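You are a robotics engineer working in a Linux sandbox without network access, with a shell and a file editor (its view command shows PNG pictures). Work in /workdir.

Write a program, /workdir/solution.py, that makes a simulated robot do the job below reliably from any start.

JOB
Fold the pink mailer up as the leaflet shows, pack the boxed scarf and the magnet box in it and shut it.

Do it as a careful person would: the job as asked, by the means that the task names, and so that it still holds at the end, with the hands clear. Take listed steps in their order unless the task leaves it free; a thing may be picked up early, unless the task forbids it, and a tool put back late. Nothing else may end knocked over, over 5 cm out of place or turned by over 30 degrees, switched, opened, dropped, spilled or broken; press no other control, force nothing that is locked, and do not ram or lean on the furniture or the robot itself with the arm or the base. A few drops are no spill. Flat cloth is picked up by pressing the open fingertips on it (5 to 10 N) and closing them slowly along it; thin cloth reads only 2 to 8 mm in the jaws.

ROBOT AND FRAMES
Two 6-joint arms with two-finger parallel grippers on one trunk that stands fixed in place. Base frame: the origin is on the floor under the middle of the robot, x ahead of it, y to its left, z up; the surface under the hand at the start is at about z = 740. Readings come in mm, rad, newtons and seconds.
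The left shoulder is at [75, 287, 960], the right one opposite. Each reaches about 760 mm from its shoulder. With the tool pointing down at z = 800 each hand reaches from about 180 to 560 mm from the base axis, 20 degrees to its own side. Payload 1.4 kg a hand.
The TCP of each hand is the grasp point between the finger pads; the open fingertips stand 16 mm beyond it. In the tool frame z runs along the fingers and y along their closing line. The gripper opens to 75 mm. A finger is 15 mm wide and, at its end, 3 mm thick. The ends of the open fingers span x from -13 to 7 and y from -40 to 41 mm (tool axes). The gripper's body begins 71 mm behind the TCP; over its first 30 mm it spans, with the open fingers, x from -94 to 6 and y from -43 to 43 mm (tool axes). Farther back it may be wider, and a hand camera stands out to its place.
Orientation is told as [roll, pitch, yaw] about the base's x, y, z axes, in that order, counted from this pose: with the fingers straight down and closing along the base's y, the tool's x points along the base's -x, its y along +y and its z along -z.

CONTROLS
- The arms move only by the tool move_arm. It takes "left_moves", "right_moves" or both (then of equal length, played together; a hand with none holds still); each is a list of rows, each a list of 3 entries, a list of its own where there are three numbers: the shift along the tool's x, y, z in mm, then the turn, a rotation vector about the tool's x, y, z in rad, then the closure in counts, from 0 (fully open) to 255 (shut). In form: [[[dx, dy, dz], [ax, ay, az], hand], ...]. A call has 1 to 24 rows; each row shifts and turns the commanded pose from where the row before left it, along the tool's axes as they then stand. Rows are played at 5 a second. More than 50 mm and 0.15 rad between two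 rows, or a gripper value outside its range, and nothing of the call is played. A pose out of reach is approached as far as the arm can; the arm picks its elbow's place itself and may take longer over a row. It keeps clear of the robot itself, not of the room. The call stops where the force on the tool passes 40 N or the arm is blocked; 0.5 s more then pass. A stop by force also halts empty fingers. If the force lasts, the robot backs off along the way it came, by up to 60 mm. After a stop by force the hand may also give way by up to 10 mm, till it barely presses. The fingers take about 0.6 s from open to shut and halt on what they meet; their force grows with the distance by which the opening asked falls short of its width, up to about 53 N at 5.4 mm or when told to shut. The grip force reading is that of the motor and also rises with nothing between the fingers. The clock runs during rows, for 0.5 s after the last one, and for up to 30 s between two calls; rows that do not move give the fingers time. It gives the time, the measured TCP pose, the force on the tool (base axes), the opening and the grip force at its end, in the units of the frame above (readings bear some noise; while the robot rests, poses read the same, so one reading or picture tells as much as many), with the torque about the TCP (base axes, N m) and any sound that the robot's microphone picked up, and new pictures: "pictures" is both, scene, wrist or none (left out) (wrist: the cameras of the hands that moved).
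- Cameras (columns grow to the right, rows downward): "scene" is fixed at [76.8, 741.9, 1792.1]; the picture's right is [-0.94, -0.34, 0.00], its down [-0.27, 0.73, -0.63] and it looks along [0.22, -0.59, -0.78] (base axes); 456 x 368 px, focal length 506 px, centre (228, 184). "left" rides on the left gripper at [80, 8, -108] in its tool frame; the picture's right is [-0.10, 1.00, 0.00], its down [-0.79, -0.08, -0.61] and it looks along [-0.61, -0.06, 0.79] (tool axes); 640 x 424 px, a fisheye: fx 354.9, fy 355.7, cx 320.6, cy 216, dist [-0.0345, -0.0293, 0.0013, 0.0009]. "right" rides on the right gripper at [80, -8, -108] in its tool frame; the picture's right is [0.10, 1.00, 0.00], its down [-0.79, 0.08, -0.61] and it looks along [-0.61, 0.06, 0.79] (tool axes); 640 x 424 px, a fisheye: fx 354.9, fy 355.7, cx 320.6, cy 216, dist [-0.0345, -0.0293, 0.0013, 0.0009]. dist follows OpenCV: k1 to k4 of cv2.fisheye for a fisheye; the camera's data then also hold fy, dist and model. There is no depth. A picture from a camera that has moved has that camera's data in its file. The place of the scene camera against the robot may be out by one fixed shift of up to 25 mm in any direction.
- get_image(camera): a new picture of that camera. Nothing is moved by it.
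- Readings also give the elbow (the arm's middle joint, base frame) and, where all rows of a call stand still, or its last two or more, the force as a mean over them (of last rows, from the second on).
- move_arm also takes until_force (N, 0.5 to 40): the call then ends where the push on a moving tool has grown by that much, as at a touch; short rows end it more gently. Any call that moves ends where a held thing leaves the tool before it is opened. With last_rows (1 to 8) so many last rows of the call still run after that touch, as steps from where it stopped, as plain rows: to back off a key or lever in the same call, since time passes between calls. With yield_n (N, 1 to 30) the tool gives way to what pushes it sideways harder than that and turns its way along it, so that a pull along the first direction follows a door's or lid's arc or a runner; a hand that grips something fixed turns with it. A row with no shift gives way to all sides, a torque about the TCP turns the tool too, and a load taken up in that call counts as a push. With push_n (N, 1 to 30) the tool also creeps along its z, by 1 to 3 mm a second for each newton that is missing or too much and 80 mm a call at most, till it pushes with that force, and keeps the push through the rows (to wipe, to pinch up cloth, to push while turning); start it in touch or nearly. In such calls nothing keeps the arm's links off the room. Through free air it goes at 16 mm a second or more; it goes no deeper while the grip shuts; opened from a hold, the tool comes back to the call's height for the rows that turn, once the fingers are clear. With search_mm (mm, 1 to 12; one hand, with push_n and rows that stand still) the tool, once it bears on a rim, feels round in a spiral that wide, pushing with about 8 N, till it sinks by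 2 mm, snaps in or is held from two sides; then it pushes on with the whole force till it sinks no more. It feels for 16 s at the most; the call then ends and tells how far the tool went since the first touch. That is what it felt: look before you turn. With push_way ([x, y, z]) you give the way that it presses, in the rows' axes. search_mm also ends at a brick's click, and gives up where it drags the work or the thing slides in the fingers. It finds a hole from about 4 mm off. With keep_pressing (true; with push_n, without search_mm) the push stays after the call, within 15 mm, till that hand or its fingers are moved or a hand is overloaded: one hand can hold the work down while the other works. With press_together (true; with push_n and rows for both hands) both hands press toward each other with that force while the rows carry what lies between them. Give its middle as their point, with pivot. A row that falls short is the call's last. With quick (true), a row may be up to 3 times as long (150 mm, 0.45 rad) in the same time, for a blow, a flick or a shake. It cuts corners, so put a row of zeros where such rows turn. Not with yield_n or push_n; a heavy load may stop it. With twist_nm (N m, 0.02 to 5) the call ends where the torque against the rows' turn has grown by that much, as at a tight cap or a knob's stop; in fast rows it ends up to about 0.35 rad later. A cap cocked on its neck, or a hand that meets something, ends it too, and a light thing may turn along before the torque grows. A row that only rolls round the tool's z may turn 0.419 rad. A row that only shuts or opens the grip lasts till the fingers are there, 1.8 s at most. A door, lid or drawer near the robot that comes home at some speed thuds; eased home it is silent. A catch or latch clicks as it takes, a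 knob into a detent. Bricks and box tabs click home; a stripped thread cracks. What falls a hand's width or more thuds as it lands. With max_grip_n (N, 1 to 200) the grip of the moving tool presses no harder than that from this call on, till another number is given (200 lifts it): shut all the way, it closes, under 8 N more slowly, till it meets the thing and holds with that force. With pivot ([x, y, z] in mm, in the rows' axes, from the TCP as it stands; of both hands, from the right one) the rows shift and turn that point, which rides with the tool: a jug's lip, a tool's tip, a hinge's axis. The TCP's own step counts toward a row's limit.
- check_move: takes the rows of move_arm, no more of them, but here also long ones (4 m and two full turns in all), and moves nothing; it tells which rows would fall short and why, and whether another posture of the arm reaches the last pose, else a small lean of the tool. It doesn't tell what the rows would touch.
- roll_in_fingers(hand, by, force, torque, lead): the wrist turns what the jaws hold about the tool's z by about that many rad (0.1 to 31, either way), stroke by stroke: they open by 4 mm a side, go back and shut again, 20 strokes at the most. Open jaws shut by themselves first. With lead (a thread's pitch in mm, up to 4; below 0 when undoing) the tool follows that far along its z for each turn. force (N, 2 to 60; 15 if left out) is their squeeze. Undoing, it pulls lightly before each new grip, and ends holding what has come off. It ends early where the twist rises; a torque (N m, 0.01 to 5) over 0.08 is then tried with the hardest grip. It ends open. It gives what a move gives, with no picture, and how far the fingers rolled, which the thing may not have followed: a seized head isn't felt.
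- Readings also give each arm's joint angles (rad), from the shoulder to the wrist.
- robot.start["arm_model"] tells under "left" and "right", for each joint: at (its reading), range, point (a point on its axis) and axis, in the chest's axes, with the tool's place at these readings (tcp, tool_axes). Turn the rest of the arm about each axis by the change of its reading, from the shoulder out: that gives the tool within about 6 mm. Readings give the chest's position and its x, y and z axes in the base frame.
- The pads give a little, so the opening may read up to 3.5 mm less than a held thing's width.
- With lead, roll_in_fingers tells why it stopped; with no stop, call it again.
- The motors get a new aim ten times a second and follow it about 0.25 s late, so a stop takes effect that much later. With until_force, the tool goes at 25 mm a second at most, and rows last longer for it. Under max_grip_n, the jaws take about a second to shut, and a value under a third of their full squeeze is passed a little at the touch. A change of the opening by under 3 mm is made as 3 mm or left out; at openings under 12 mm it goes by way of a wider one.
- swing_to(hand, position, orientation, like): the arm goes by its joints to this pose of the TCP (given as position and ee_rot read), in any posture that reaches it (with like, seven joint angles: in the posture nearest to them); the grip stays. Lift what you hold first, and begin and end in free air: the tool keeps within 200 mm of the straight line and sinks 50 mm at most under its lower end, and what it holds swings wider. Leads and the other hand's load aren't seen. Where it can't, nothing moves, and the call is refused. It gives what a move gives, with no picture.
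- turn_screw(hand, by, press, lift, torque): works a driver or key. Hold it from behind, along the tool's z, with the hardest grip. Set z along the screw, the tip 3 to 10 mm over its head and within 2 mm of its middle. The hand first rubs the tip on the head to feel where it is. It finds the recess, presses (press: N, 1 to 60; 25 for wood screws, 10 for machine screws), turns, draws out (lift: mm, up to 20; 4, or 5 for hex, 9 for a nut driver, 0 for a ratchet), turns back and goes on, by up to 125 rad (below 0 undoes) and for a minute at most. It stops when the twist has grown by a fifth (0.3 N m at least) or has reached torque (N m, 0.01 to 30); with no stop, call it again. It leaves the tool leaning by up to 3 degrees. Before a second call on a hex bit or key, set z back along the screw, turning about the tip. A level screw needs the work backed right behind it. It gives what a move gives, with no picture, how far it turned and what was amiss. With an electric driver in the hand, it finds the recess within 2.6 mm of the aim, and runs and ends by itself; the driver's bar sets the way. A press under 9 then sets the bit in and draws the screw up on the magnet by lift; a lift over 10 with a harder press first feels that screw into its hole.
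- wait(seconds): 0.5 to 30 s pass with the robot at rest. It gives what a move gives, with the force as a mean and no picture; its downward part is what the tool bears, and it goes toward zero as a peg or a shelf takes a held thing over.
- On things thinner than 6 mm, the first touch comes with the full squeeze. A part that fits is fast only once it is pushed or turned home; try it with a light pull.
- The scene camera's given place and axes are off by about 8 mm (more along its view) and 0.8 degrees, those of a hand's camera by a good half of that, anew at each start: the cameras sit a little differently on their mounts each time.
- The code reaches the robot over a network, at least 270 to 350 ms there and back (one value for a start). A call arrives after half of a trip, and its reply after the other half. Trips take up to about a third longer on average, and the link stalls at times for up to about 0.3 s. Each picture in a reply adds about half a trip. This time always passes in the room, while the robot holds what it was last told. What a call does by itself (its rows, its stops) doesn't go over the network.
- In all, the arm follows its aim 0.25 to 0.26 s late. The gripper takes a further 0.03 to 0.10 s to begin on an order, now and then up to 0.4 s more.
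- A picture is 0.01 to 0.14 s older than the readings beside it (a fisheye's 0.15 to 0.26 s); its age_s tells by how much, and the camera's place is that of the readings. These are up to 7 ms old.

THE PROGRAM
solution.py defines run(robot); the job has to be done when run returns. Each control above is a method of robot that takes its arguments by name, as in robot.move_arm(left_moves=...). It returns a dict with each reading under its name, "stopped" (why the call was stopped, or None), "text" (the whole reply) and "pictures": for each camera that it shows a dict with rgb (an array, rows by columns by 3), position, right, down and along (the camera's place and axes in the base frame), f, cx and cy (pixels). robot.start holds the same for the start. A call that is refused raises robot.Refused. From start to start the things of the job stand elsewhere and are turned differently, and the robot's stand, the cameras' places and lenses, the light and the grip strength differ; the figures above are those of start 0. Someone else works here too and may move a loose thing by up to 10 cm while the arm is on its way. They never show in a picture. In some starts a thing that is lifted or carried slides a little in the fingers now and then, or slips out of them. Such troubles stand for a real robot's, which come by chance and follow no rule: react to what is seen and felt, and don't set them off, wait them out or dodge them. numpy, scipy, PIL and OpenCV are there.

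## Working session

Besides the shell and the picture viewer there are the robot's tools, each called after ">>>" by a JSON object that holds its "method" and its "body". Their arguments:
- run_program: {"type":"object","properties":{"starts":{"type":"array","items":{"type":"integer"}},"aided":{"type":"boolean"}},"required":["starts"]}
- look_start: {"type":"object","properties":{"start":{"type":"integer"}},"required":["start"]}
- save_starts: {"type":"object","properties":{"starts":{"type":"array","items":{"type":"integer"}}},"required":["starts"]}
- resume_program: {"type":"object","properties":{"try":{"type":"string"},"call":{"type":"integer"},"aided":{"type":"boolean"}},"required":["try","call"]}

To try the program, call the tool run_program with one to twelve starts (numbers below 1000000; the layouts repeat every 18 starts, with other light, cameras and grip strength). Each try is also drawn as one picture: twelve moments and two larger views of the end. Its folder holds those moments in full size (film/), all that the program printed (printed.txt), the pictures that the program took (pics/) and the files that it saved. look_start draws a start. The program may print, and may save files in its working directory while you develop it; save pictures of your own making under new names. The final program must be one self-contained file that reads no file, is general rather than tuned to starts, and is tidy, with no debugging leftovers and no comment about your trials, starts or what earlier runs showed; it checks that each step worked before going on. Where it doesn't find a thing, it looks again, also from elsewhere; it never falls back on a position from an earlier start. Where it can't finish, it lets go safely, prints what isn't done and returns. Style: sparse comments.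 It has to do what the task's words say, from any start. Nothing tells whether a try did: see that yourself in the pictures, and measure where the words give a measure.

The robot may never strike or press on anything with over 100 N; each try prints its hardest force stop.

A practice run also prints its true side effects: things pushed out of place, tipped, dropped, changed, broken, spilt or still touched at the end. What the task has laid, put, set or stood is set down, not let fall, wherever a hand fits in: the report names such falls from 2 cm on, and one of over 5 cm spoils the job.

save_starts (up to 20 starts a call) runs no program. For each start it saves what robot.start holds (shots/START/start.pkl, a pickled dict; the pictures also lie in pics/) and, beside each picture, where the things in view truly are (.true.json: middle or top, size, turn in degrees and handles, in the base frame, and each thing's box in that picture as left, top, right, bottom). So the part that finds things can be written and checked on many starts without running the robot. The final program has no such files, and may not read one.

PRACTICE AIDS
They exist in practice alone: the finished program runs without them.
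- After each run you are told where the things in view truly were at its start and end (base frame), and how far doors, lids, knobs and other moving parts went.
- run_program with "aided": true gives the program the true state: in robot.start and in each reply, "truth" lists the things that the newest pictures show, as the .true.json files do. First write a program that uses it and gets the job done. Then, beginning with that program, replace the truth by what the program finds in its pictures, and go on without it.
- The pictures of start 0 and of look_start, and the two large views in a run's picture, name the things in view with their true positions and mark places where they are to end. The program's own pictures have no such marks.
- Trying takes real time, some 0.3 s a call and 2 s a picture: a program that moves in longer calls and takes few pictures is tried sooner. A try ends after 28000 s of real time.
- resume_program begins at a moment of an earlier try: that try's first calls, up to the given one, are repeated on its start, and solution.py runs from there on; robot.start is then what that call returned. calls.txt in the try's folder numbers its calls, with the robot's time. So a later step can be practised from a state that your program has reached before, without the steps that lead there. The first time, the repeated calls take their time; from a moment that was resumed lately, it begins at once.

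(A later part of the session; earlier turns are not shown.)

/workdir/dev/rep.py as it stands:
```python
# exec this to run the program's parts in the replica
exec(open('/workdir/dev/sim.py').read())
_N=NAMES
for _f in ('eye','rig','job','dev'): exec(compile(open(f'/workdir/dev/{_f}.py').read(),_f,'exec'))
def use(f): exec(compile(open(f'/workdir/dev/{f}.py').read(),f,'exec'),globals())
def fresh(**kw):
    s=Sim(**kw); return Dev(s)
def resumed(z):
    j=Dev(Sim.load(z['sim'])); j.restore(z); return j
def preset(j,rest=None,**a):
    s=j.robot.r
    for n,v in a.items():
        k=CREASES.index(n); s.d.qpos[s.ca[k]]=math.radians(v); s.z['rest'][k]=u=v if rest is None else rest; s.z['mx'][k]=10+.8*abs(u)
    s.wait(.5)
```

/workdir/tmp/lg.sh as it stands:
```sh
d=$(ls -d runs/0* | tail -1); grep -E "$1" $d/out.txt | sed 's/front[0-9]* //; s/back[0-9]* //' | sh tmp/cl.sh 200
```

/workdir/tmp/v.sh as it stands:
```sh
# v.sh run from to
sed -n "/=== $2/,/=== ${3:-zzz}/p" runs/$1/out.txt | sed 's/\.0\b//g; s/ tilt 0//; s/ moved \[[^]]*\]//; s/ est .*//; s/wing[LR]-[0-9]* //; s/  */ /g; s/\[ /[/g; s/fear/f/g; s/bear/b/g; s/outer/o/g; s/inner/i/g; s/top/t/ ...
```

```bash
cd /workdir && for s in 12 13; do echo "##### $s"; W=130 sh tmp/v.sh 038_start$s s_ears2 | grep  'roll\|pinched\|landed\|heard\|pressed 22' | sed 's/ M \[.*//' | head -14; done; grep -h RESYNC runs/038_*/out.txt | head -20; grep -n "def latch" -B32 -A32 runs/037_start0/solution.py | cut -c1-170; grep -n "^ROLL" -A5 runs/037_start0/solution.py
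```

```text
##### 12
 238 r roll tip [-14.4 100.8 75.7] o 64 g 0 F [0.2,-1.6,3.1] fR93 F90 oR86 tR31 iR6 fL88 bR96 B89 bL98
 240 r roll tip [-6.7 76.1 16.2] o 28.7 g 1.8 F [-5.4,-3.7,5] fR93 F90 oR90 tR99 iR60 fL88 bR93 B89 bL98
 241 r roll tip [-5.6 84.9 17.4] o 8.4 g 52.4 F [6.5,2.1,-6.7] fR90 F90 oR90 tR68 iR112 fL87 bR90 B89 bL98
 242 r pinched tip [-5.6 84.9 17.4] o 8.4 g 51.8 F [5.3,1.2,-6.1] fR90 F90 oR90 tR68 iR112 fL87 bR90 B89 bL98
 251 r landed tip [-27.8 81. 65.8] o 2.4 g 0.2 F [2.3,0.5,11.9] fR90 F90 oR50 tR55 iR65 fL87 bR90 B89 bL98
 254 r pressed 22 tip [-28.2 81. 63.7] o 2.4 g 0 F [-2.4,-1.8,23.4] fR95 F90 oR51 tR51 iR69 fL86 bR96 B89 bL98
 258 r roll tip [-18.3 104. 69.5] o 64.4 g 0.1 F [3,0.2,0] fR89 F90 oR40 tR53 iR62 fL86 bR96 B89 bL98
 259 r roll tip [-9.4 73.1 11.8] o 30.1 g 0 F [-2.4,-0.9,3.6] fR93 F90 oR29 tR86 iR97 fL86 bR96 B88 bL98
 260 r roll tip [-8.2 83.9 15. ] o 2.1 g 51.8 F [4.9,2.4,-0.7] fR91 F90 oR22 tR79 iR103 fL86 bR96 B88 bL98
 261 r pinched tip [-8.2 83.9 15. ] o 2.1 g 51.5 F [4.4,2.4,-0.2] fR91 F90 oR22 tR79 iR103 fL86 bR96 B88 bL98
 270 r landed tip [-25.9 81.3 62.9] o 2.1 g 0 F [0.8,0,3.4] fR99 F88 oR28 tR80 iR97 fL86 bR99 B87 bL98
 273 r pressed 22 tip [-3.8 66.7 35.8] o 2.4 g 2.9 F [0.2,1.7,18.6] fR115 F92 oR28 tR78 iR93 fL82 bR116 B93 bL98 wingL-18
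 279 r roll tip [-7.1 107.1 71.4] o 63.7 g 0 F [6.5,1,-1.3] fR93 F85 oR2 tR40 iR48 fL61 bR96 B85 bL98
 280 r roll tip [-11.5 79.8 11.1] o 29.7 g 0.1 F [-0.2,-0.4,3.1] fR93 F85 oR10 tR50 iR59 fL61 bR96 B85 bL98
##### 13
 295 l roll tip [-13. 102.6 72.7] o 63.6 g 0 F [-4.4,3,2.9] iL5 fL91 oL87 tL26 fR66 bL91 bR93 F90 B89
 297 l roll tip [-4.9 73.6 13.4] o 30 g 0.8 F [-3.1,2.4,3] iL74 fL89 oL89 tL88 fR66 bL89 bR93 F90 B89
 298 l roll tip [-3.7 80.4 16.1] o 8.4 g 55.1 F [4.8,-2.6,-6.7] iL112 fL90 oL90 tL68 fR69 bL90 bR93 F90 B89
 299 l pinched tip [-3.8 80.4 16.1] o 8.4 g 55.1 F [4.9,-2.7,-5.8] iL112 fL90 oL90 tL68 fR69 bL90 bR93 F90 B89
 308 l landed tip [-26.6 80.8 64.3] o 2.6 g 0 F [-2.1,0.3,5.9] iL66 fL89 oL50 tL54 fR66 bL89 bR93 F90 B89
 311 l pressed 22 tip [-27.3 81.1 62.2] o 2.6 g 0.2 F [-2.6,1.5,21.5] iL73 fL95 oL51 tL47 fR66 bL95 bR93 F90 B89
 315 l roll tip [-20. 105.9 63.5] o 64.6 g 1.3 F [2.8,1,-1.1] iL62 fL91 oL32 tL64 fR65 bL91 bR93 F89 B89
 316 l roll tip [-5.9 66.5 12.4] o 30 g 0.1 F [-3.7,1.8,3] iL90 fL100 oL20 tL80 fR68 bL100 bR93 F88 B88
 317 l roll tip [-5.7 79. 14.9] o 2.2 g 55.1 F [3.5,2,-0.3] iL84 fL93 oL12 tL73 fR73 bL93 bR93 F90 B85
 318 l pinched tip [-5.7 79. 14.9] o 2.2 g 55.5 F [3,1.8,-0.5] iL84 fL93 oL12 tL73 fR73 bL93 bR93 F90 B85
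 327 l landed tip [-27. 80.1 63.2] o 2.4 g 0.2 F [-0.3,-0.9,2.7] iL57 fL91 oL17 tL52 fR73 bL91 bR93 F89 B84
 330 l pressed 22 tip [-25.7 77.6 57. ] o 2.4 g 0.1 F [-1.6,1.8,24] iL57 fL101 oL17 tL52 fR67 bL91 bR93 F93 B84
 334 l roll tip [-14. 95.6 67.8] o 64.6 g 0 F [4.5,-1,-1.6] iL48 fL91 oL4 tL41 fR67 bL91 bR93 F92 B84
 335 l roll tip [-6.4 65.9 8.8] o 29.8 g 0.2 F [-4.2,3.1,2.9] iL48 fL94 oL15 tL42 fR73 bL90 bR93 F90 B84
 114 l gap 2.3 3.2 RESYNC
 139 l gap 2.0 4.7 RESYNC
 144 l gap 1.9 4.8 RESYNC
 224 r gap 1.8 5.1 RESYNC
 104 r gap 4.6 7.4 RESYNC
 107 l gap 1.8 3.6 RESYNC
 161 r gap 1.8 4.4 RESYNC
 166 r gap 2.1 6.1 RESYNC
 308 r gap 1.9 4.7 RESYNC
1132-        raise Trouble('the ears would not stay folded in')
1133-
1134-    def lift_side(self, arm):
1135-        for preload in (21, 25, 21, 29, 25, 0):
1136-            if 2 * arm.angle('outer') + arm.angle('top') + arm.angle('inner') > 6:
1137-                return
1138-            if preload:
1139-                self.pry(arm, -6, 214.7, SIDE_LIFT, 22, preload, 56, outer=(0, 2), top=(9, 7), inner=(0, 2))
1140-        raise Trouble('a side would not lift off the table')
1141-
1142-    def roll_side(self, arm):
1143-        """One finger raises the side and rolls it over the ears while the other comes to back the outer wall."""
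1144-        def roll(rows, step=10):
1145-            arm.go(*[astride(*row) for row in rows], opening=[row[-1] for row in rows], step=step, still=1)
1146-            self.note(arm, 'roll', False)
1147-        for square in (85, 89, 91):
1148-            self.fold_ears(arm, 84, square)
1149-            self.lift_side(arm)
1150-            arm.go(astride(-13, 238, 60, 27, 25), astride(-13, 232, 16, 27, 38), opening=0, still=2)
1151-            self.look(arm)
1152-            arm.settle(astride(-13, 224, 7, 27, 38), 1)
1153-            roll(ROLL[:8])
1154-            arm.expect(outer=(85, 7), top=(33, 9), inner=(6, 4))
1155-            self.look(arm, dict(outer=55, top=65), dict(outer=16, top=75), dict(outer=0, top=10))
1156-            if arm.angle('outer') > 68:
1157-                roll(ROLL[8:15])
1158-                roll(ROLL[15:], 2)
1159-                return self.latch(arm)
1160-            arm.go(shifted(arm.pose(), (-10, 35, 55)), step=15)
1161-            arm.expect(outer=(arm.angle('outer') * .4, 12), top=(arm.angle('top') * .5, 14), inner=(2, 4))
1162-        raise Trouble('a side wall would not rise')
1163-
1164:    def latch(self, arm):
1165-        """With the palm on the ridge, squeeze the tabs over their slots, then ease the fingers and press them home."""
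1166-        self.heard = ''
1167-        arm.press(8, rows=6)
1168-        self.note(arm, f'landed {math.degrees(math.asin(arm.pose()[0,2])):.1f}', False)
1169-        for force in (16, 19, 22, 22):
1170-            arm.press(force - 4, rows=4)
1171-            arm.set_grip(0, rows=5, max_grip_n=28)
1172-            self.note(arm, 'pinched', False)
1173-            arm.press(force, rows=3)
1174-            arm.grip = closure(12.5)
1175-            arm.press(force, rows=6)
1176-            self.note(arm, f'eased {force} {math.degrees(math.asin(arm.pose()[0,2])):.1f}', False)
1177-            if self.heard.count('click') > 1:
1178-                break
1179-        else:
1180-            raise Trouble('a side did not latch')
1181-        arm.grip = closure(12.5)
1182-        for force in (4, 8, 12, 16):
1183-            arm.press(force, rows=3)
1184-        arm.set_grip(0, rows=5, max_grip_n=28)
1185-        arm.press(16, rows=3, keep_pressing=True)
1186-        arm.expect(outer=(90, 1), top=(90, 3), inner=(90, 3), fear=(90, 1), bear=(90, 1), front=(89, 2), back=(89, 2))
1187-        self.note(arm, 'latched')
1188-
1189-    def take_wall(self, arm, x, ahead):
1190-        def at(z, opening=34):
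1191-            return astride(x, 85 - opening / 2, z, ahead, 0, opening)
1192-        for _ in range(3):
1193-            arm.go(shifted(at(115), (-15, 40, 0)), at(84), opening=34, still=2)
1194-            self.look(arm)
1195-            arm.settle(at(76), 1)
1196-            arm.go(at(46), step=15, still=1)
848:ROLL = [(-13, 199, 7, 27, 38, 0), (-13, 192, 20, 27, 38, 0), (-13, 181, 41, 27, 38, 0), (-13, 163, 63, 27, 38, 14),
849-        (-13, 141, 79, 27, 36, 40), (-13, 119, 89, 27, 34, 64), (-8, 96, 94, 32, 32, 64), (2, 76, 91, 39, 32, 64),
850-        (12, 62, 83, 45, 32, 64), (16, 53, 71, 48, 30, 64), (16, 50, 57, 47, 24, 62), (16, 53, 44, 46, 16, 54),
851-        (16, 59, 32, 45, 12, 42), (16, 62, 23, 45, 6, 36), (16, 66, 19, 45, 0, 30), (16, 71, 19, 45, 0, 22),
852-        (16, 75, 20, 45, 0, 17), (16, 79, 20, 45, 0, 13)]
853-WALL, EAR = {-1: 'front', 1: 'back'}, {-1: 'fear', 1: 'bear'}
```

```bash
cd /workdir && ls -d runs/0[23]* | tr '\n' ' '; echo; for f in runs/02[2-9]* runs/03[0-6]*; do if grep -q 'click' $f/out.txt 2>/dev/null; then echo "## $f"; grep -n -B3 -A1 'heard: click' $f/out.txt | sed 's/\.0\b//g; s/ tilt 0//; s/ moved \[[^]]*\]//; s/ est .*//; s/wing[LR]-[0-9]* //; s/  */ /g; s/\[ /[/g; s/[fb]ear[LR][0-9]* //g; s/outer/o/g; s/inner/i/g; s/top/t/g; s/front[0-9]* //; s/back[0-9]* //; s/, /,/g; s/ M \[.*//; s/^[0-9]*[-:]//' | cut -c1-130 | head -7; fi; done
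```

```text
runs/020_start0 runs/020_start1 runs/020_start13 runs/020_start2 runs/020_start7 runs/020_start9 runs/021_start1 runs/022_start1 runs/023_start1 runs/024_start1 runs/025_start0 runs/025_start1 runs/025_start10 runs/025_start13 runs/025_start16 runs/025_start2 runs/025_start7 runs/025_start9 runs/026_start10 runs/027_start9 runs/028_start9 runs/029_start9 runs/030_start10 runs/031_start9 runs/032_start9 runs/033_start9 runs/034_start9 runs/035_start9 runs/036_start0 runs/036_start10 runs/036_start13 runs/036_start2 runs/036_start7 runs/036_start9 runs/037_start0 runs/037_start10 runs/037_start13 runs/037_start16 runs/037_start2 runs/037_start9 runs/038_start0 runs/038_start12 runs/038_start13 runs/038_start3 runs/038_start7 runs/038_start9 
## runs/022_start1
 247 l lean -3 tip [8.6 80. 3.8] o 9.8 F [-10,6.5,25.3] oL90 tL79 iL102 wingR7 tuck32
 249 l lean 3 tip [9.4 81.4 2.8] o 9.2 F [-11,0.7,29.1] oL90 tL80 iL100 wingR7 tuck32
 ! 250 left hand out of reach,approached as far as the arm can: row 2 (row 2: the arm would meet the robot's body; short by 0 mm a
 ! 250 heard: click,click
 251 l lean -6 tip [13.9 76.1 4.1] o 10.1 F [-7.4,10.2,23.7] oL90 tL80 iL100 wingR7 tuck32
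## runs/024_start1
=== s_roll call 237 t 462 oL89 tL95 iL67 wingR7 tuck32
 239 l closed tip [-5.5 82.1 15.8] o 8.8 F [2.4,0.1,-9.6] oL90 tL71 iL109 wingR7 tuck32
 241 l press tip [-5.5 84. 10. ] o 8.9 F [-5.1,3.6,8.5] oL90 tL76 iL104 wingR7 tuck32
 ! 242 heard: click,click
 243 l press tip [-5. 84.8 7.9] o 9 F [-7.2,2.9,18.1] oL90 tL80 iL100 wingR7 tuck32
-
 291 r roll tip [-4.1 63.3 46.7] o 54.5 F [-3.1,-2.2,3.5] oR90 tR92 iR18 oL90 tL85 iL94 wingR7 lid-15 tuck55
## runs/025_start1
 264 l roll tip [-17.2 101.3 72.1] o 64.4 F [-3.3,3.6,1.8] oL90 tL27 iL5
 266 l roll tip [-7.3 74.4 14.7] o 28.3 F [-6.1,3.8,8.2] oL90 tL99 iL60
 268 l pinched tip [-7.5 83.1 18.1] o 9.2 F [1.1,-0.4,-4.9] oL90 tL69 iL111
 ! 269 heard: click,click
 270 l pressed 12 tip [-7.6 83.7 9.1] o 9.1 F [-3.9,1.9,15.9] oL90 tL80 iL100
-
 293 r roll tip [-2.4 72.2 14.4] o 29.9 F [-2.2,-0.2,3.5] oR89 tR98 iR62 oL90 tL80 iL100
## runs/025_start10
 261 r roll tip [-7.6 77.2 14.1] o 28.6 F [0.4,-1.5,3.8] iR61 tR99 oR90
 263 r pinched tip [-7.3 85.5 18.7] o 8.9 F [0.9,-1.4,-7.9] iR111 tR69 oR90 oL2
 265 r pressed 12 tip [-7.7 86.1 13.7] o 9 F [-0.4,-2.5,1.2] iR104 tR76 oR90
 ! 266 heard: click,click
 267 r pressed 22 tip [-7.8 86.1 11.5] o 9 F [-10.8,-3.1,20.2] iR99 tR81 oR90
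## runs/025_start16
 281 r roll tip [-14.1 100.7 74.4] o 64.3 F [2.2,-1.1,2.5] oR84 tR37 iR7
 283 r roll tip [-9.1 68.9 13.9] o 30 F [-0.8,1.1,4.8] oR90 tR98 iR61
 285 r pinched tip [-8.6 79.4 17.7] o 9 F [4,3.6,-10] oR90 tR70 iR110
 ! 286 heard: click,click
 287 r pressed 12 tip [-7.3 80.1 8.2] o 9 F [-5.9,0.2,8.1] oR90 tR81 iR99
## runs/025_start7
 253 r roll tip [-15.5 100.5 74.4] o 64.4 F [3.5,-3,-0.6] iR7 tR35 oR85
 255 r roll tip [-9.3 74.2 13.3] o 29.8 F [-4.6,-1,3.2] iR60 tR98 oR89
 257 r pinched tip [-10.1 83.8 17.8] o 8.9 F [0.6,-0.1,-9.8] iR103 tR77 oR90
 ! 258 heard: click,click
 259 r pressed 12 tip [-9.1 84.6 11.9] o 8.9 F [0.6,-0.6,-3] iR100 tR80 oR90
## runs/026_start10
 293 l grip 16 lean -0 yaw -0.5 tip [-2.7 81.5 17.7] o 8.9 g 21.6 F [6.8,-6.5,-4.2] iR99 tR81 oR90 oL90 tL76 iL104
 294 l pressed 14 lean 0.6 yaw -0.3 tip [-2.7 83.3 12.8] o 8.9 g 21.8 F [-6.5,5,18.9] iR99 tR81 oR90 oL90 tL77 iL104
 295 l pressed 22 lean 0.9 yaw -0.4 tip [-2.6 83.6 11.5] o 9 g 22.2 F [-7.4,4.1,23] iR99 tR81 oR90 oL90 tL79 iL101
 ! 296 heard: click,click
 296 l pressed 30 lean 1.3 yaw -0.6 tip [-1. 83.9 6.3] o 9.2 g 23.6 F [-9.6,6.4,28.9] iR99 tR81 oR90 oL90 tL80 iL100
## runs/030_start10
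 291 l near tip [-2.6 81.3 19.4] o 13.1 g 0.2 F [6.1,-7.6,-3.3] iR99 tR81 oR90 oL90 tL69 iL109
 292 l grip 14 tip [-3.6 81.7 19.3] o 9 g 17.9 F [5.6,-4.9,0.2] iR99 tR81 oR90 oL90 tL77 iL103
 293 l pressed 14 tip [-2.9 83.5 14.8] o 9 g 18.4 F [-7.9,6.7,17.1] iR99 tR81 oR90 oL90 tL78 iL102
 ! 294 heard: click,click
 294 l pressed 22 tip [-2.7 83.8 12.8] o 9.1 g 19 F [-6.9,5.1,22] iR99 tR81 oR90 oL90 tL80 iL100
## runs/032_start9
 218 l pressed 10 lean -2.1 yaw 1.1 tilt 45 tip [19.6 76.2 27.2] o 8.8 g 24.9 F [1.4,-5.3,-0.6] oL90 tL72 iL109
 219 l pressed 14 lean -1.8 yaw 1.3 tilt 46.2 tip [24.6 76.5 25. ] o 8.8 g 25 F [0.2,-3.1,0.2] oL90 tL74 iL106
 220 l pressed 20 lean -1.4 yaw 1.4 tilt 47.3 tip [29.1 76.9 20.4] o 8.8 g 25.4 F [-5.9,-2.2,9.1] oL90 tL79 iL102
 ! 221 heard: click,click
 222 l pressed 26 lean -1.4 yaw 1.5 tilt 48.4 tip [32.4 77. 14.7] o 8.8 g 25.6 F [-11.9,0.3,22.4] oL90 tL81 iL99
## runs/034_start9
 220 l pressed 25 tilt 57.7 tip [58.4 70.6 28.9] o 10.2 g 8.9 F [-4.7,1.6,5] oL90 tL70 iL109
 225 l pinched tip [19.2 82.3 28.7] o 8.8 g 20.8 F [-0.2,1.3,-0.1] oL90 tL69 iL111
 226 l pressed 14 tilt 49.5 tip [23.4 83.3 25.9] o 8.8 g 21.1 F [-0.1,-0.7,10.2] oL90 tL70 iL111
 ! 227 heard: click,click
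 227 l pressed 22 tilt 55.1 tip [31.9 81.5 21.9] o 8.8 g 22.8 F [2.5,-2.1,4.9] oL90 tL82 iL99
## runs/035_start9
 ! 215 stped in row 4 (left hand): the held thing left the tool; the commanded pose is now the measured one
 215 l pressed 49.9 tip [27.4 71.9 19.5] o 12.9 g 3.3 F [-3.1,1.2,6.1] oL90 tL70 iL105
 216 l pinched tip [27.5 72.9 20. ] o 9.9 g 24.7 F [-1.2,-1.2,1] oL90 tL70 iL109
 ! 218 heard: click,click
 218 l eased 16 53.5 tip [28.6 71.8 19. ] o 12.2 g 0.6 F [-13.3,3.9,29.2] oL90 tL87 iL94
## runs/036_start10
 232 r landed 48.2 tip [23.7 81.6 25.8] o 14.2 g 10 F [3.2,-0.6,-0.5] iR101 tR71 oR90
 233 r pressed 50 tip [24.7 81.8 22.3] o 14.3 g 10.3 F [-3.9,-1.6,12.8] iR102 tR71 oR90
 234 r pinched tip [24.7 84. 22.4] o 8.9 g 25.1 F [-0.1,-2.6,8.8] iR110 tR70 oR90
 ! 236 heard: click,click
 236 r eased 16 51.6 tip [24.1 83.8 17.6] o 13 g 0.4 F [3.1,-0.3,2] iR91 tR90 oR90
## runs/036_start7
 239 r landed 48.1 tip [24.5 80.5 28.1] o 14.1 g 6.4 F [5,-0.9,-0.4] iR100 tR72 oR90
 240 r pressed 49.9 tip [25.1 80.5 24.6] o 14.2 g 8.8 F [-0.4,-1.4,9.6] iR100 tR72 oR90
 241 r pinched tip [25.3 82.8 24.2] o 8.9 g 24.1 F [0.3,-1.7,9] iR108 tR72 oR90
 ! 243 heard: click,click
 ! 243 stped in row 6 (right hand): the force on the tool passed its limit at 43 N (the readings are from after the st); the comma
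## runs/036_start9
 229 l eased 16 51.2 tip [30.4 70.2 17.7] o 13.3 g 0.6 F [-10.6,3.8,28.8] oL90 tL70 iL109
 230 l pressed 50.3 tip [29. 71.5 17.2] o 13.3 g 0.9 F [-13.9,5.1,29.1] oL90 tL70 iL109
 231 l pinched tip [29.4 71.2 17.4] o 9.9 g 25.5 F [-13.4,6.7,26.5] oL90 tL69 iL110
 ! 233 heard: click,click
 ! 233 stped in row 5 (left hand): the force on the tool passed its limit at 44 N (the readings are from after the st); the comman
```

```bash
cd /workdir && for f in runs/025* runs/02[6-9]* runs/03[01]*; do echo "## $f"; grep 'pinched\|pressed\|heard: click\|grip [0-9]\|near' $f/out.txt | sed 's/\.0\b//g; s/ tilt 0//; s/ moved \[[^]]*\]//; s/ est .*//; s/wing[LR]-[0-9]* //; s/  */ /g; s/\[ /[/g; s/[fb]ear[LR][0-9]* //g; s/outer/o/g; s/inner/i/g; s/top/t/g; s/front[0-9]* //; s/back[0-9]* //; s/, /,/g; s/ M \[.*//; s/o[LR]90//g' | cut -c1-110 | head -9; done
```

```text
## runs/025_start0
## runs/025_start1
 268 l pinched tip [-7.5 83.1 18.1] o 9.2 F [1.1,-0.4,-4.9]  tL69 iL111
 ! 269 heard: click,click
 270 l pressed 12 tip [-7.6 83.7 9.1] o 9.1 F [-3.9,1.9,15.9]  tL80 iL100
 295 r pinched tip [-3.1 83.3 18.6] o 8.8 F [5.1,4.6,-5.9]  tR70 iR110  tL80 iL100
 297 r pressed 12 tip [-3.3 84.5 13. ] o 8.8 F [-6.2,-1.2,15.3]  tR73 iR108  tL80 iL100
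 ! 298 heard: click,click
 299 r pressed 22 tip [-2.8 84.8 11.4] o 8.9 F [-9.3,-2.2,20.5]  tR80 iR100  tL80 iL100
## runs/025_start10
 263 r pinched tip [-7.3 85.5 18.7] o 8.9 F [0.9,-1.4,-7.9] iR111 tR69  oL2
 265 r pressed 12 tip [-7.7 86.1 13.7] o 9 F [-0.4,-2.5,1.2] iR104 tR76 
 ! 266 heard: click,click
 267 r pressed 22 tip [-7.8 86.1 11.5] o 9 F [-10.8,-3.1,20.2] iR99 tR81 
 292 l pinched tip [-2.1 81.1 18.9] o 8.6 F [-0.2,1.2,-2.9] iR99 tR81   tL70 iL110
 294 l pressed 12 tip [-3.3 81.8 14.3] o 8.6 F [-3.5,2.5,15.8] iR99 tR81   tL70 iL110
 296 l pressed 22 tip [-2.8 83. 12.4] o 8.6 F [-5.8,2.8,24.8] iR99 tR81   tL71 iL109
 298 l pressed 27 tip [-2.7 83. 11.2] o 8.8 F [-10.4,5.9,28.5] iR99 tR81   tL73 iL107
## runs/025_start13
 237 l pinched tip [-1.6 78.1 15.7] o 8.4 F [2.7,-3.4,-3.5] iL111  tL69
 239 l pressed 12 tip [-2.1 78.8 10.6] o 8.4 F [-7.6,1.2,14.1] iL110  tL70
 241 l pressed 22 tip [-1.8 78.8 10.2] o 8.6 F [-5.2,-0.5,16.7] iL110  tL70
 243 l pressed 27 tip [-2.3 78.9 8.3] o 8.6 F [-8.9,1.5,28] iL110  tL70
## runs/025_start16
 285 r pinched tip [-8.6 79.4 17.7] o 9 F [4,3.6,-10]  tR70 iR110
 ! 286 heard: click,click
 287 r pressed 12 tip [-7.3 80.1 8.2] o 9 F [-5.9,0.2,8.1]  tR81 iR99
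 312 l pinched tip [-7. 77.4 19.2] o 8.8 F [1.8,-1,-4.5]  tR81 iR99  tL73 iL107
 314 l pressed 12 tip [-6.5 79.2 15.7] o 8.8 F [-1.8,-0.1,14.4]  tR81 iR99  tL74 iL106
 316 l pressed 22 tip [-6.3 79.8 14.8] o 8.8 F [-7.4,4.5,24]  tR81 iR99  tL74 iL106
 318 l pressed 27 tip [-6.4 80.1 13.4] o 8.8 F [-7.9,2.9,27.5]  tR81 iR99  tL75 iL105
## runs/025_start2
## runs/025_start7
 257 r pinched tip [-10.1 83.8 17.8] o 8.9 F [0.6,-0.1,-9.8] iR103 tR77 
 ! 258 heard: click,click
 259 r pressed 12 tip [-9.1 84.6 11.9] o 8.9 F [0.6,-0.6,-3] iR100 tR80 
 284 l pinched tip [0.8 79.1 18.4] o 8.7 F [3.8,-5.4,-3] iR99 tR81  tL73 iL107 
 286 l pressed 12 tip [-0.6 79.8 13.7] o 8.7 F [-3.5,1.2,18.6] iR99 tR81  tL74 iL106 
 288 l pressed 22 tip [-0.3 80.2 12.2] o 8.7 F [-6.4,2.3,22.9] iR99 tR81  tL75 iL106 
 290 l pressed 27 tip [0. 80.3 11.4] o 8.7 F [-8.7,2.3,28.6] iR99 tR81  tL76 iL105 
## runs/025_start9
 216 l pinched tip [-6.6 79.6 19.5] o 9.2 F [4.7,-6,-2.7]  tL69 iL111
 218 l pressed 12 tip [-5.4 80.2 10.6] o 9.2 F [-5.3,-0.9,13.1]  tL73 iL107
 220 l pressed 22 tip [-3.4 80.6 5.8] o 9.2 F [-8.8,-0.4,18.2]  tL74 iL106
 222 l pressed 27 tip [-3.6 80.2 4.8] o 9.2 F [-10,1.2,24.5]  tL74 iL106
## runs/026_start10
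 292 l pinched tip [-2.7 81.3 17.6] o 8.9 g 22.3 F [6.9,-6.3,-4.2] iR99 tR81   tL76 iL104
 293 l grip 16 lean -0 yaw -0.5 tip [-2.7 81.5 17.7] o 8.9 g 21.6 F [6.8,-6.5,-4.2] iR99 tR81   tL76 iL104
 294 l pressed 14 lean 0.6 yaw -0.3 tip [-2.7 83.3 12.8] o 8.9 g 21.8 F [-6.5,5,18.9] iR99 tR81   tL77 iL104
 295 l pressed 22 lean 0.9 yaw -0.4 tip [-2.6 83.6 11.5] o 9 g 22.2 F [-7.4,4.1,23] iR99 tR81   tL79 iL101
 ! 296 heard: click,click
 296 l pressed 30 lean 1.3 yaw -0.6 tip [-1. 83.9 6.3] o 9.2 g 23.6 F [-9.6,6.4,28.9] iR99 tR81   tL80 iL100
## runs/027_start9
 216 l pinched tip [-6.3 79.9 19. ] o 9.2 g 10 F [4.8,-4.9,-9.2]  tL70 iL110
 217 l grip 16 lean -1.8 yaw 0.5 tip [-6.5 80.2 18.9] o 9.2 g 10.4 F [6,-5,-8.8]  tL70 iL110
 218 l pressed 14 lean -1.6 yaw 0.1 tip [-4.4 81.2 6.6] o 9.2 g 9.8 F [-3.8,-0.6,13.8]  tL73 iL107
 219 l pressed 22 lean -1.7 yaw 0.4 tip [-4.2 81.2 6.2] o 9.2 g 10.1 F [-2.9,-1.5,13]  tL74 iL106
 220 l pressed 30 lean -1.7 yaw 0.4 tip [-4. 80.7 6.1] o 9.2 g 9.7 F [-4.4,-0.2,14]  tL74 iL106
 221 l pressed 30 lean -1.8 yaw 0.5 tip [-4. 80.5 5.5] o 9.2 g 10.1 F [-9,3,19.4]  tL74 iL106
 227 l grip 24 lean 0.8 yaw -0.2 tip [-7.8 86.5 22.7] o 9.2 g 31 F [4.7,-2.8,-6.5]  tL74 oR4 iL106
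 228 l pressed 14 lean 0.5 yaw -0.5 tip [-7.6 85.2 3.2] o 8.8 g 30.3 F [-13.9,5.3,30.7]  tL75 iL105
 229 l pressed 22 lean 0.6 yaw -0.6 tip [-7.3 85.1 3.1] o 8.8 g 29.5 F [-13.2,4.3,30.4]  tL75 iL105
## runs/028_start9
 220 l pressed 8 lean -0.7 yaw -4.6 tilt 49 tip [-0.1 74.3 16.6] o 9.9 g 8.6 F [-6.2,-0.6,5.6]  tL70 iL110
 221 l pressed 14 lean -1.1 yaw -4.2 tilt 50 tip [4.3 73. 15.5] o 9.9 g 10.1 F [-4.5,1.6,9.8]  tL70 iL110
 222 l pressed 22 lean -1.3 yaw -3.4 tilt 52.4 tip [12.6 70.6 18.1] o 10.2 g 9.7 F [0.2,1.3,6.6]  tL69 iL111
 224 l pressed 30 lean -1.4 yaw -2.7 tilt 54.8 tip [20.9 69. 21.3] o 9.9 g 9.6 F [2.3,-0.5,-0.6]  tL68 iL112
## runs/029_start9
 215 l near tip [-4.4 75.4 22.4] o 11.6 g 0.9 F [0,-1.3,-2.6]  tL70 iL108
 216 l grip 14 tip [-4.2 76.2 22.2] o 9.2 g 10.7 F [0.3,-1.9,-0.6]  tL70 iL110
 217 l pressed 14 tip [-2.4 76.2 14.2] o 9.2 g 10.8 F [-5.2,-0.1,14.2]  tL72 iL108
 218 l pressed 22 tip [-0. 76.2 4.3] o 9.2 g 11.2 F [-13.8,3.9,29.6]  tL74 iL107
 219 l pressed 30 tip [0.1 76.3 4.1] o 9.2 g 12.1 F [-11.7,2.9,30.1]  tL74 iL107
 223 l near tip [-3.5 78.7 21.4] o 14.3 g 0.8 F [0.9,-1.3,-4.7]  tL73 iL106
 224 l grip 18 tip [-3.9 78.1 21.8] o 8.8 g 34.1 F [5.9,-5.2,-0.8]  tL73 iL107
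 225 l pressed 14 tip [-3.7 78.2 21.4] o 8.8 g 34.1 F [-0.7,-2,0.3]  tL74 iL106
 226 l pressed 22 tip [-2.9 77.7 19.5] o 8.8 g 33.8 F [-9.7,2.1,13.1]  tL75 iL105
## runs/030_start10
 291 l near tip [-2.6 81.3 19.4] o 13.1 g 0.2 F [6.1,-7.6,-3.3] iR99 tR81   tL69 iL109
 292 l grip 14 tip [-3.6 81.7 19.3] o 9 g 17.9 F [5.6,-4.9,0.2] iR99 tR81   tL77 iL103
 293 l pressed 14 tip [-2.9 83.5 14.8] o 9 g 18.4 F [-7.9,6.7,17.1] iR99 tR81   tL78 iL102
 ! 294 heard: click,click
 294 l pressed 22 tip [-2.7 83.8 12.8] o 9.1 g 19 F [-6.9,5.1,22] iR99 tR81   tL80 iL100
## runs/031_start9
 215 l near lean -3.5 yaw 1 tilt 53.6 tip [28.6 73.5 32.5] o 15 g 6.2 F [-0.4,-4.3,2.8] oL89 tL76 iL95
 218 l pressed 10 lean -3.4 yaw 1 tilt 55 tip [33.2 73.7 27.3] o 15 g 7.7 F [-5,-1.6,10.9] oL89 tL75 iL96
 219 l pressed 14 lean -3.4 yaw 1.3 tilt 55.7 tip [35.5 73.4 25.8] o 15 g 5.7 F [1.9,-3.8,-1] oL89 tL74 iL98
 220 l pressed 20 lean -3.5 yaw 2.1 tilt 57.5 tip [42.5 71.3 27.1] o 14.6 g 4.7 F [2.4,0.6,4.3]  tL73 iL100
 222 l pressed 26 lean -5.8 yaw 2.2 tilt 63.4 tip [59.3 65.5 32.2] o 13.3 g 6.3 F [-11.4,4.3,23] oL89 tL73 iL9
```

```bash
cd /workdir && grep -n "near'" -B10 -A12 runs/030_start10/solution.py | tail -32 | cut -c1-170; cat dev/var.py dev/flt.sh; grep -n "def preset" -A12 dev/*.py | cut -c1-220
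```

```text
1414-    except BaseException: traceback.print_exc(file=sys.stdout, limit=-4); print(traceback.format_exc()[-300:], file=keep)
1415-    finally:
1416-        if job: job.save()
1417-        sys.stdout.close(); sys.stdout = keep
1418-exec(open('/workdir/dev/x9.py').read().replace('def run(robot)', 'def run0(robot)'))
1419-class Exp(Dev):
1420-    def latch(s, arm):
1421-        P = [(-6, 70, 15, 31, 0, 22), (-6, 74, 19, 31, 0, 17), (-6, 77.5, 23, 31, 0, 13)]
1422-        for N in (14, 18, 11):
1423-            arm.go(*[astride(*row) for row in P], opening=[row[-1] for row in P], step=2, still=1)
1424:            s.note(arm, 'near', False)
1425-            arm.set_grip(0, rows=5, max_grip_n=N); s.note(arm, f'grip {N}', False)
1426-            for force in (14, 22, 30):
1427-                arm.press(force, rows=6); s.note(arm, f'pressed {force}', False)
1428-                if 'click' in s.heard: return
1429-            arm.set_grip(14, rows=3, max_grip_n=200); arm.rise(10); P = P[-1:]
1430-def run(robot):
1431-    def b(j):
1432-        names = [f.__name__ for f in STEPS]; f = STEPS[names.index(j.done) + 1]; f(j); j.mark(f.__name__)
1433-    harness(robot, b, Exp)
# python dev/var.py script from until tags [override ...]: replica runs, two at a time; the last override's states are kept with SAVE=1
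import sys,io,contextlib,os,re
os.environ['OMP_NUM_THREADS']=os.environ['OPENBLAS_NUM_THREADS']='1'
exec(open('/workdir/dev/rep.py').read()); use(sys.argv[1])
CASES=dict(a=dict(at=(381,-130),mu=(.8,.45),mp=1.3,seed=0),b=dict(at=(481,20),mu=(.8,.45),mp=1.3,seed=1),c=dict(at=(331,-80),mu=(1.1,.45),mp=1.0,seed=2),d=dict(at=(381,70),mu=(.9,.35),mp=1.15,seed=3),
  e=dict(at=(431,-30),mu=(1.,.55),mp=1.4,seed=4),f=dict(at=(431,20),mu=(.8,.4),mp=1.1,seed=5),g=dict(at=(481,-80),mu=(1.,.45),mp=1.2,seed=6),h=dict(at=(431,-130),mu=(.9,.5),mp=1.2,seed=7))
frm,until,tags=sys.argv[2:5]; overs=sys.argv[5:] or ['']
def one(t):
    tag,over=t; buf=io.StringIO()
    with contextlib.redirect_stdout(buf):
        exec(over,globals()); np.set_printoptions(precision=1, suppress=True, linewidth=170)
        j=fresh(**CASES[tag]) if frm=='-' else resumed(pickle.load(open(f'/workdir/tmp/st_{tag}_{frm}.pkl','rb')))
        if 'PRE' in globals(): PRE(j)
        try: body(j,until)
        except Trouble as e: print('=== TROUBLE',e,[f.name for f in traceback.extract_tb(e.__traceback__)][3:],brief(j.robot.truth)); print('   hits',' '.join(f'{k}={v[0]:.0f}@{v[1]}' for k, v in j.robot.r.hits.items()))
        except Exception: print('=== '+traceback.format_exc(limit=-3))
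    if over==overs[-1]:
        if os.environ.get('SAVE','1')=='1':
            for z in j.states: pickle.dump(z,open(f'/workdir/tmp/st_{tag}_{z["done"]}.pkl','wb'))
        pickle.dump((j.robot.r.dump(),j.robot.r.film),open(f'/workdir/tmp/film_{tag}.pkl','wb'))
    open(f'/workdir/tmp/{tag}.txt','w').write(buf.getvalue())
    keep=os.environ.get('SHOW','===|hits|!')
    return '\n'.join(tag+' '+l[:int(os.environ.get('W',230))] for l in buf.getvalue().split('\n') if re.search(keep,l) and l.strip()!='hits')
import multiprocessing as mp
with mp.get_context('fork').Pool(2,maxtasksperchild=1) as P:
    jobs=[(t,o) for o in overs for t in tags]
    for (t,o),r in zip(jobs,P.imap(one,jobs,1)):
        if t==tags[0] and o: print('##',o[:150])
        print(r,flush=True)
sed 's/wing[LR]-[0-9]*//; s/[fb]ear[LR][7-9][0-9] //g; s/[lr]_f0:floor=[0-9@]* //g; s/[lr]_f0:\(table\|[fb]ear.\|inner.\|outer.\)=[0-9@]* *//g; s/[^ ]*=[0-4]@[0-9]* *//g; s/ tilt 0//; s/outer\(.\)90 top.90 inner.90/LATCH\1/g' | grep -v -e '! [0-9]* heard' -e 'ears1 call' -e survey -e 'hits *$' -e 's_front'
dev/rep.py:10:def preset(j,rest=None,**a):
dev/rep.py-11-    s=j.robot.r
dev/rep.py-12-    for n,v in a.items():
dev/rep.py-13-        k=CREASES.index(n); s.d.qpos[s.ca[k]]=math.radians(v); s.z['rest'][k]=u=v if rest is None else rest; s.z['mx'][k]=10+.8*abs(u)
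dev/rep.py-14-    s.wait(.5)
```

```bash
cd /workdir && cat dev/sim.py | cut -c1-260 | head -120
```

```text
# my own rough replica of the cell, for designing motions
import mujoco, copy, pickle
from scipy.spatial import ConvexHull
exec(''.join(open('/workdir/dev/'+f+'.py').read() for f in ('kin','cam','model')))
KP=vec(300,300,300,28,18,12); DEAD=np.radians([.08,.25,.2,.55,.55,.5])
NAMES={'front':'front wall','back':'back wall','lid':'lid','tuck':'tuck flap'}
for a,b in (('left','L'),('right','R')): NAMES.update({v+b:a+' '+k for k,v in (('front ear','fear'),('back ear','bear'),('outer wall','outer'),('wall top','top'),('inner wall','inner'),('lid wing','wing'))})
LEN={'front':170,'back':170,'lid':155,'tuck':144,'fear':55,'bear':55,'outer':110,'top':103,'inner':102,'wing':95}
def S(v,k=1e-3): return ' '.join('%.6g'%(x*k) for x in np.ravel(v))
def finger_hulls(s):
    sec=[(14.5,-3,7.5,1.6),(12.5,-6,9,2.4),(-15,-36,9,6),(-36,-60,9,13),(-50,-96,9,21),(-57,-96,9,22)]
    out=[]
    for grp in (sec[:3],sec[2:4],sec[3:]):
        out.append([(x,s*y,z) for z,a,b,t in grp for x in (a,b) for y in (0,t)])
    return out
def build(M,items,mu):
    asset='';n=[0]
    def mesh(P,**kw):
        nonlocal asset; n[0]+=1; asset+=f'<mesh name="m{n[0]}" vertex="{S(P)}"/>'
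        return f'<geom type="mesh" mesh="m{n[0]}" '+' '.join(f'{k}="{v}"' for k,v in kw.items())+'/>'
    def panel(name):
        par,at,axis,ol=PANELS[name]; ol=np.array(ol,float)[:,:2]
        heavy=2 if name in('floor','lid','back') else 20 if 'ear' in name else 8
        x=f'<body name="{name}" gravcomp="{1-1/heavy}"'+(f' pos="{S(M[:3,3])}" euler="0 0 {math.atan2(M[1,0],M[0,0])}"><freejoint/>' if par is None else '>')
        if par: x+=f'<joint name="{name}" pos="{S([*at,CARD/2])}" axis="{axis[0]} {axis[1]} 0" armature="1e-4" damping="8e-3" range="-2 3.08" frictionloss=".01" solimpfriction="0.999 0.9999 0.001" solreffriction="0.003 1"/>'
        x+=mesh([(*p,z) for p in ol for z in (0,CARD)],name=name,density=190*heavy,contype=1,conaffinity=15,rgba='1 .6 .7 1')
        return x+''.join(panel(k) for k in CREASES if PANELS[k][0]==name)+'</body>'
    def arm(h):
        s=SIDE[h]; ct=2 if s>0 else 4; ca=15-ct
        J=lambda i,ax:f'<joint name="{h}{i}" axis="{ax}" frictionloss="{KP[i]*DEAD[i]}" damping="{KP[i]*.06}" armature="{.05 if i<3 else .01}" solimpfriction="0.99 0.999 0.001" solreffriction="0.004 1"/>'
        G=lambda t,nm:f'<geom name="{h}_{nm}" {t} contype="{ct}" conaffinity="{ca}" density="400" rgba=".3 .3 .3 1"/>'
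        cap=lambda a,b,r,nm:G(f'type="capsule" fromto="{S([*a,*b])}" size="{r/1e3}"',nm)
        box=lambda a,b,nm:G(f'type="box" pos="{S((vec(*a)+b)/2)}" size="{S((vec(*b)-a)/2)}"',nm)
        B=lambda p,e='':f'<body pos="{S(p)}" gravcomp="1" {e}>'
        x=B([60,300*s,960])+J(0,'0 0 1')+'<inertial pos="0 0 0" mass=".5" diaginertia=".001 .001 .001"/>'
        x+=B([20,0,0])+J(1,'0 1 0')+cap([0,0,30],[0,0,264],32,'upper')
        x+=B([0,0,264])+J(2,'0 1 0')+cap([0,0,0],[245,0,60],30,'fore')
        x+=B([245,0,60])+J(3,'0 1 0')+cap([0,0,0],[0,0,35],30,'w1')+G(f'type="cylinder" fromto="{S([74,0,33,74,0,89])}" size=".035"','w2')+box([0,-30,25],[74,30,45],'w3')
        x+=B([74,0,0])+J(4,'0 0 1')+J(5,'1 0 0')+'<inertial pos="0 0 0" mass=".2" diaginertia=".0002 .0002 .0002"/>'
        x+=B(ry(90)@[44,0,166.3],f'euler="0 {math.pi/2} 0" name="{h}"')
        x+=G(f'type="cylinder" fromto="{S([-44,0,-87,-44,0,-198])}" size=".029"','motor')+box([-93,-45,-94],[6,45,-69],'rail')
        x+=cap([-20,0,-120],[70,8*s,-120],4,'stalk')+box([63,8*s-18,-132],[96,8*s+18,-102],'cam')
        for k in (1,-1):
            x+=f'<body gravcomp="1"><joint name="{h}f{k}" type="slide" axis="0 {k} 0" range="0 .0375" damping="60" armature=".5"/>'
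            for i,H in enumerate(finger_hulls(k)): x+=mesh(H,name=f'{h}_fing{k}_{i}',contype=ct,conaffinity=ca,friction=f'{mu[0]} .003 .0001',condim=4,density=500,rgba='.2 .2 .2 1')
            for i,(a,b) in enumerate([(-2,13),(6.5,13),(-9,5),(7.5,5),(-18,-5),(7.5,-5),(-30,-20),(7.5,-20),(-1,-5)]): x+=f'<geom name="{h}_fing{k}_0p{i}" type="sphere" size=".001" pos="{S([a,k*.8,b])}" contype="{ct}" conaffinity="1" friction="{mu[0]} .003 .00
            x+='</body>'
        return x+'</body>'*6
    w=f'<geom name="table" type="box" pos="{S([M[0,3]-140+400,0,720])}" size=".4 .8 .02" contype="8" conaffinity="7" rgba=".6 .75 .6 1"/>'
    w+='<geom name="slab" type="box" pos=".0575 0 .8625" size=".1175 .43 .0275" contype="8" conaffinity="7" rgba=".2 .2 .2 1"/>'
    w+=f'<geom name="leaflet" type="box" pos="{S([M[0,3]+310+80,M[1,3],740+120])}" euler="0 .55 0" size=".003 .21 .135" contype="8" conaffinity="7" rgba=".9 .9 .8 1"/>'
    w+=panel('floor')+arm('left')+arm('right')
    for nm,(p,yaw,size,col) in items.items():
        w+=f'<body name="{nm}" pos="{S([*p,740+size[2]/2])}" euler="0 0 {math.radians(yaw)}"><freejoint/><geom name="{nm}" type="box" size="{S(size,5e-4)}" mass=".04" contype="1" conaffinity="15" rgba="{col} 1"/></body>'
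    act=''.join(f'<position joint="{h}{i}" kp="{KP[i]}"/>' for h in SIDE for i in range(6))+''.join(f'<position joint="{h}f1" kp="40000" forcerange="-106 106"/>' for h in SIDE)
    eq=''.join(f'<joint joint1="{h}f1" joint2="{h}f-1" solref=".003 1"/>' for h in SIDE)
    eq+=''.join(f'<joint name="k{n}" joint1="{n}" polycoef="{math.pi/2} 0 0 0 0" active="false" solref=".01 1"/>' for n in CREASES if n[:-1] in('outer','top','inner'))
    ex=''.join(f'<exclude body1="outer{k}" body2="inner{k}"/>' for k in 'LR')
    return mujoco.MjModel.from_xml_string(f'<mujoco><compiler angle="radian"/><option timestep=".001" integrator="implicitfast" cone="elliptic" impratio="10"><flag multiccd="enable"/></option><default><geom friction="{mu[1]} .002 .0001" solref=".004 1" solimp=
def q2m(h,q): s=SIDE[h]; return vec(-s*q[0],q[1],q[2]-math.pi/2,q[3],s*(q[4]-math.pi/2),-s*q[5])
def m2q(h,m): s=SIDE[h]; return vec(-s*m[0],m[1],m[2]+math.pi/2,m[3],s*m[4]+math.pi/2,-s*m[5])
def jacob(h,q):
    T=links(h,q)[-1]; J=np.zeros((6,6))
    for i in range(6):
        U=links(h,q+np.eye(6)[i]*1e-5)[-1]; J[:3,i]=(U[:3,3]-T[:3,3])/1e-2; D=U[:3,:3]@T[:3,:3].T; J[3:,i]=vec(D[2,1],D[0,2],D[1,0])/1e-5
    return J
class Sim:
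    class Refused(Exception): pass
    rev=45
    def __init__(s,at=(431,20),seed=0,mp=.5,mu=(1.2,.45),off=1.5,yaw=0):
        s.args=dict(at=at,seed=seed,mp=mp,mu=mu,off=off,yaw=yaw)
        s.rng=r=np.random.default_rng(seed); M=frame(rz(yaw),[*at,740]); at=vec(*at)
        s.items={'boxed scarf':(at+[r.uniform(25,80),r.uniform(325,370)],r.uniform(-118,-60),(120,54,18),'.5 .6 .9'),'magnet box':(at+[r.uniform(27,70),-320],r.uniform(-110,-70),(72,46,16),'.9 .85 .7')}
        s.m=m=build(M,s.items,mu); s.d=d=mujoco.MjData(m)
        s.adr={h:m.joint(h+'0').qposadr[0] for h in SIDE}
        s.cj=[m.joint(n).id for n in CREASES]; s.ca=m.jnt_qposadr[s.cj]
        s.Mp=mp*1e-3*np.array([LEN[n.rstrip('LR')] for n in CREASES])*r.uniform(.96,1.04,16)
        s.z=z=dict(mx=np.zeros(16),rest=np.zeros(16),off={h:np.radians(r.normal(size=6)*off) for h in SIDE},cmd={},g={h:0 for h in SIDE},keep={},lim={h:200 for h in SIDE})
        for h,p in (('left',[262,75,1008]),('right',[285,-174,1007])):
            z['cmd'][h]=frame(R0,p); a=s.adr[h]; d.qpos[a:a+6]=q2m(h,joints(h,z['cmd'][h])[0]+z['off'][h]); d.qpos[a+6:a+8]=.0375; s.aim(h,z['cmd'][h],0)
        s.hits={}; s.film=[]; s.sound=[]; s.tick(); s.start=s.reply(); s.calls=0
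    def dump(s): return pickle.dumps((s.args,s.d.qpos.copy(),s.d.ctrl.copy(),s.d.eq_active.copy(),s.d.time,s.z))
    @staticmethod
    def load(b):
        a,qp,ct,eq,t,z=pickle.loads(b); s=Sim(**a); s.d.qpos[:]=qp; s.d.ctrl[:]=ct; s.d.eq_active[:]=eq; s.d.time=t; s.z=z; s.d.qvel[:]=0; s.tick(); s.start=s.reply(); return s
    def aim(s,h,T,g):
        q,sl=joints(h,T); i=0 if h=='left' else 1
        s.d.ctrl[6*i:6*i+6]=q2m(h,np.clip(q,LIMITS[:,0],LIMITS[:,1])+s.z['off'][h])
        now=s.d.qpos[s.adr[h]+6]; want=.0375*(1-g/255)-(.003 if g>=255 else 0); c=s.d.ctrl[12+i]
        s.d.ctrl[12+i]=max(np.clip(want,c-.00125,c+.00125) if s.d.time else want,now-s.z['lim'][h]*2/40000-.00005); return sl
    def q(s,h): a=s.adr[h]; return m2q(h,s.d.qpos[a:a+6])
    def read(s,h): return links(h,s.q(h)-s.z['off'][h])[-1]
    def force(s,h):
        i=0 if h=='left' else 1; tau=KP*(s.q(h)-m2q(h,s.d.ctrl[6*i:6*i+6])); return np.linalg.solve(jacob(h,s.q(h)).T,tau)
    def touch(s,h):
        b=s.m.body(h).id; mujoco.mj_rnePostConstraint(s.m,s.d); return s.d.cfrc_ext[b:b+3,3:].sum(0)
    def angles(s): return dict(zip(CREASES,np.degrees(s.d.qpos[s.ca])))
    def body(s,n): b=s.d.body(n); return frame(b.xmat.reshape(3,3).copy(),b.xpos*1e3)
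    def tick(s):
        z=s.z; th=np.degrees(s.d.qpos[s.ca]); r=z['rest']; Y=np.maximum(10+.8*abs(r),np.minimum(z['mx'],28)); e=th-r
        out=np.sign(e)*np.maximum(abs(e)-np.where(e*r>=0,Y,np.minimum(Y,s.rev)),0); r=z['rest']=r+.55*out
        z['mx']=np.maximum(z['mx'],10+.8*abs(r)); M=s.Mp*np.interp(z['mx'],[10,13,16,22,32,48,75],[.7,1.0,1.12,1.05,.93,.95,1.05])
        s.m.jnt_stiffness[s.cj]=M*.9/np.radians(z['mx']); s.m.qpos_spring[s.ca]=np.radians(z['rest']); s.m.dof_frictionloss[s.m.jnt_dofadr[s.cj]]=M*.1
        mujoco.mj_step(s.m,s.d,20)
        A=dict(zip(CREASES,th))
        for k in 'LR':
            if A['outer'+k]>80 and A['top'+k]+A['inner'+k]>165 and not s.d.eq_active[s.m.eq('kouter'+k).id]:
                p=apply(fold(A)['inner'+k],[0,217*(1 if k=='L' else -1),1.35])
                if abs(p[1])>79.5 and p[2]<3.5:
                    for n in ('outer','top','inner'): s.d.eq_active[s.m.eq('k'+n+k).id]=1
                    s.sound.append('click, click')
        if round(s.d.time*50)%3==0:
            f=np.zeros(6)
            for i,c in enumerate(s.d.contact):
                a,b=sorted((s.m.geom(c.geom1).name,s.m.geom(c.geom2).name),key=lambda n:n[:4] not in('left','righ'))
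                if a[:4] in('left','righ'):
                    mujoco.mj_contactForce(s.m,s.d,i,f); a=a.replace('fing1','finger').replace('fing-1','finger').split('p')[0] if 'fing' in a else a
                    key=a[0]+a[a.index('_'):].replace('finger_','f')+':'+b
                    if f[0]>s.hits.get(key,(.3,))[0]: s.hits[key]=(f[0],len(s.film))
    def gap(s):
```

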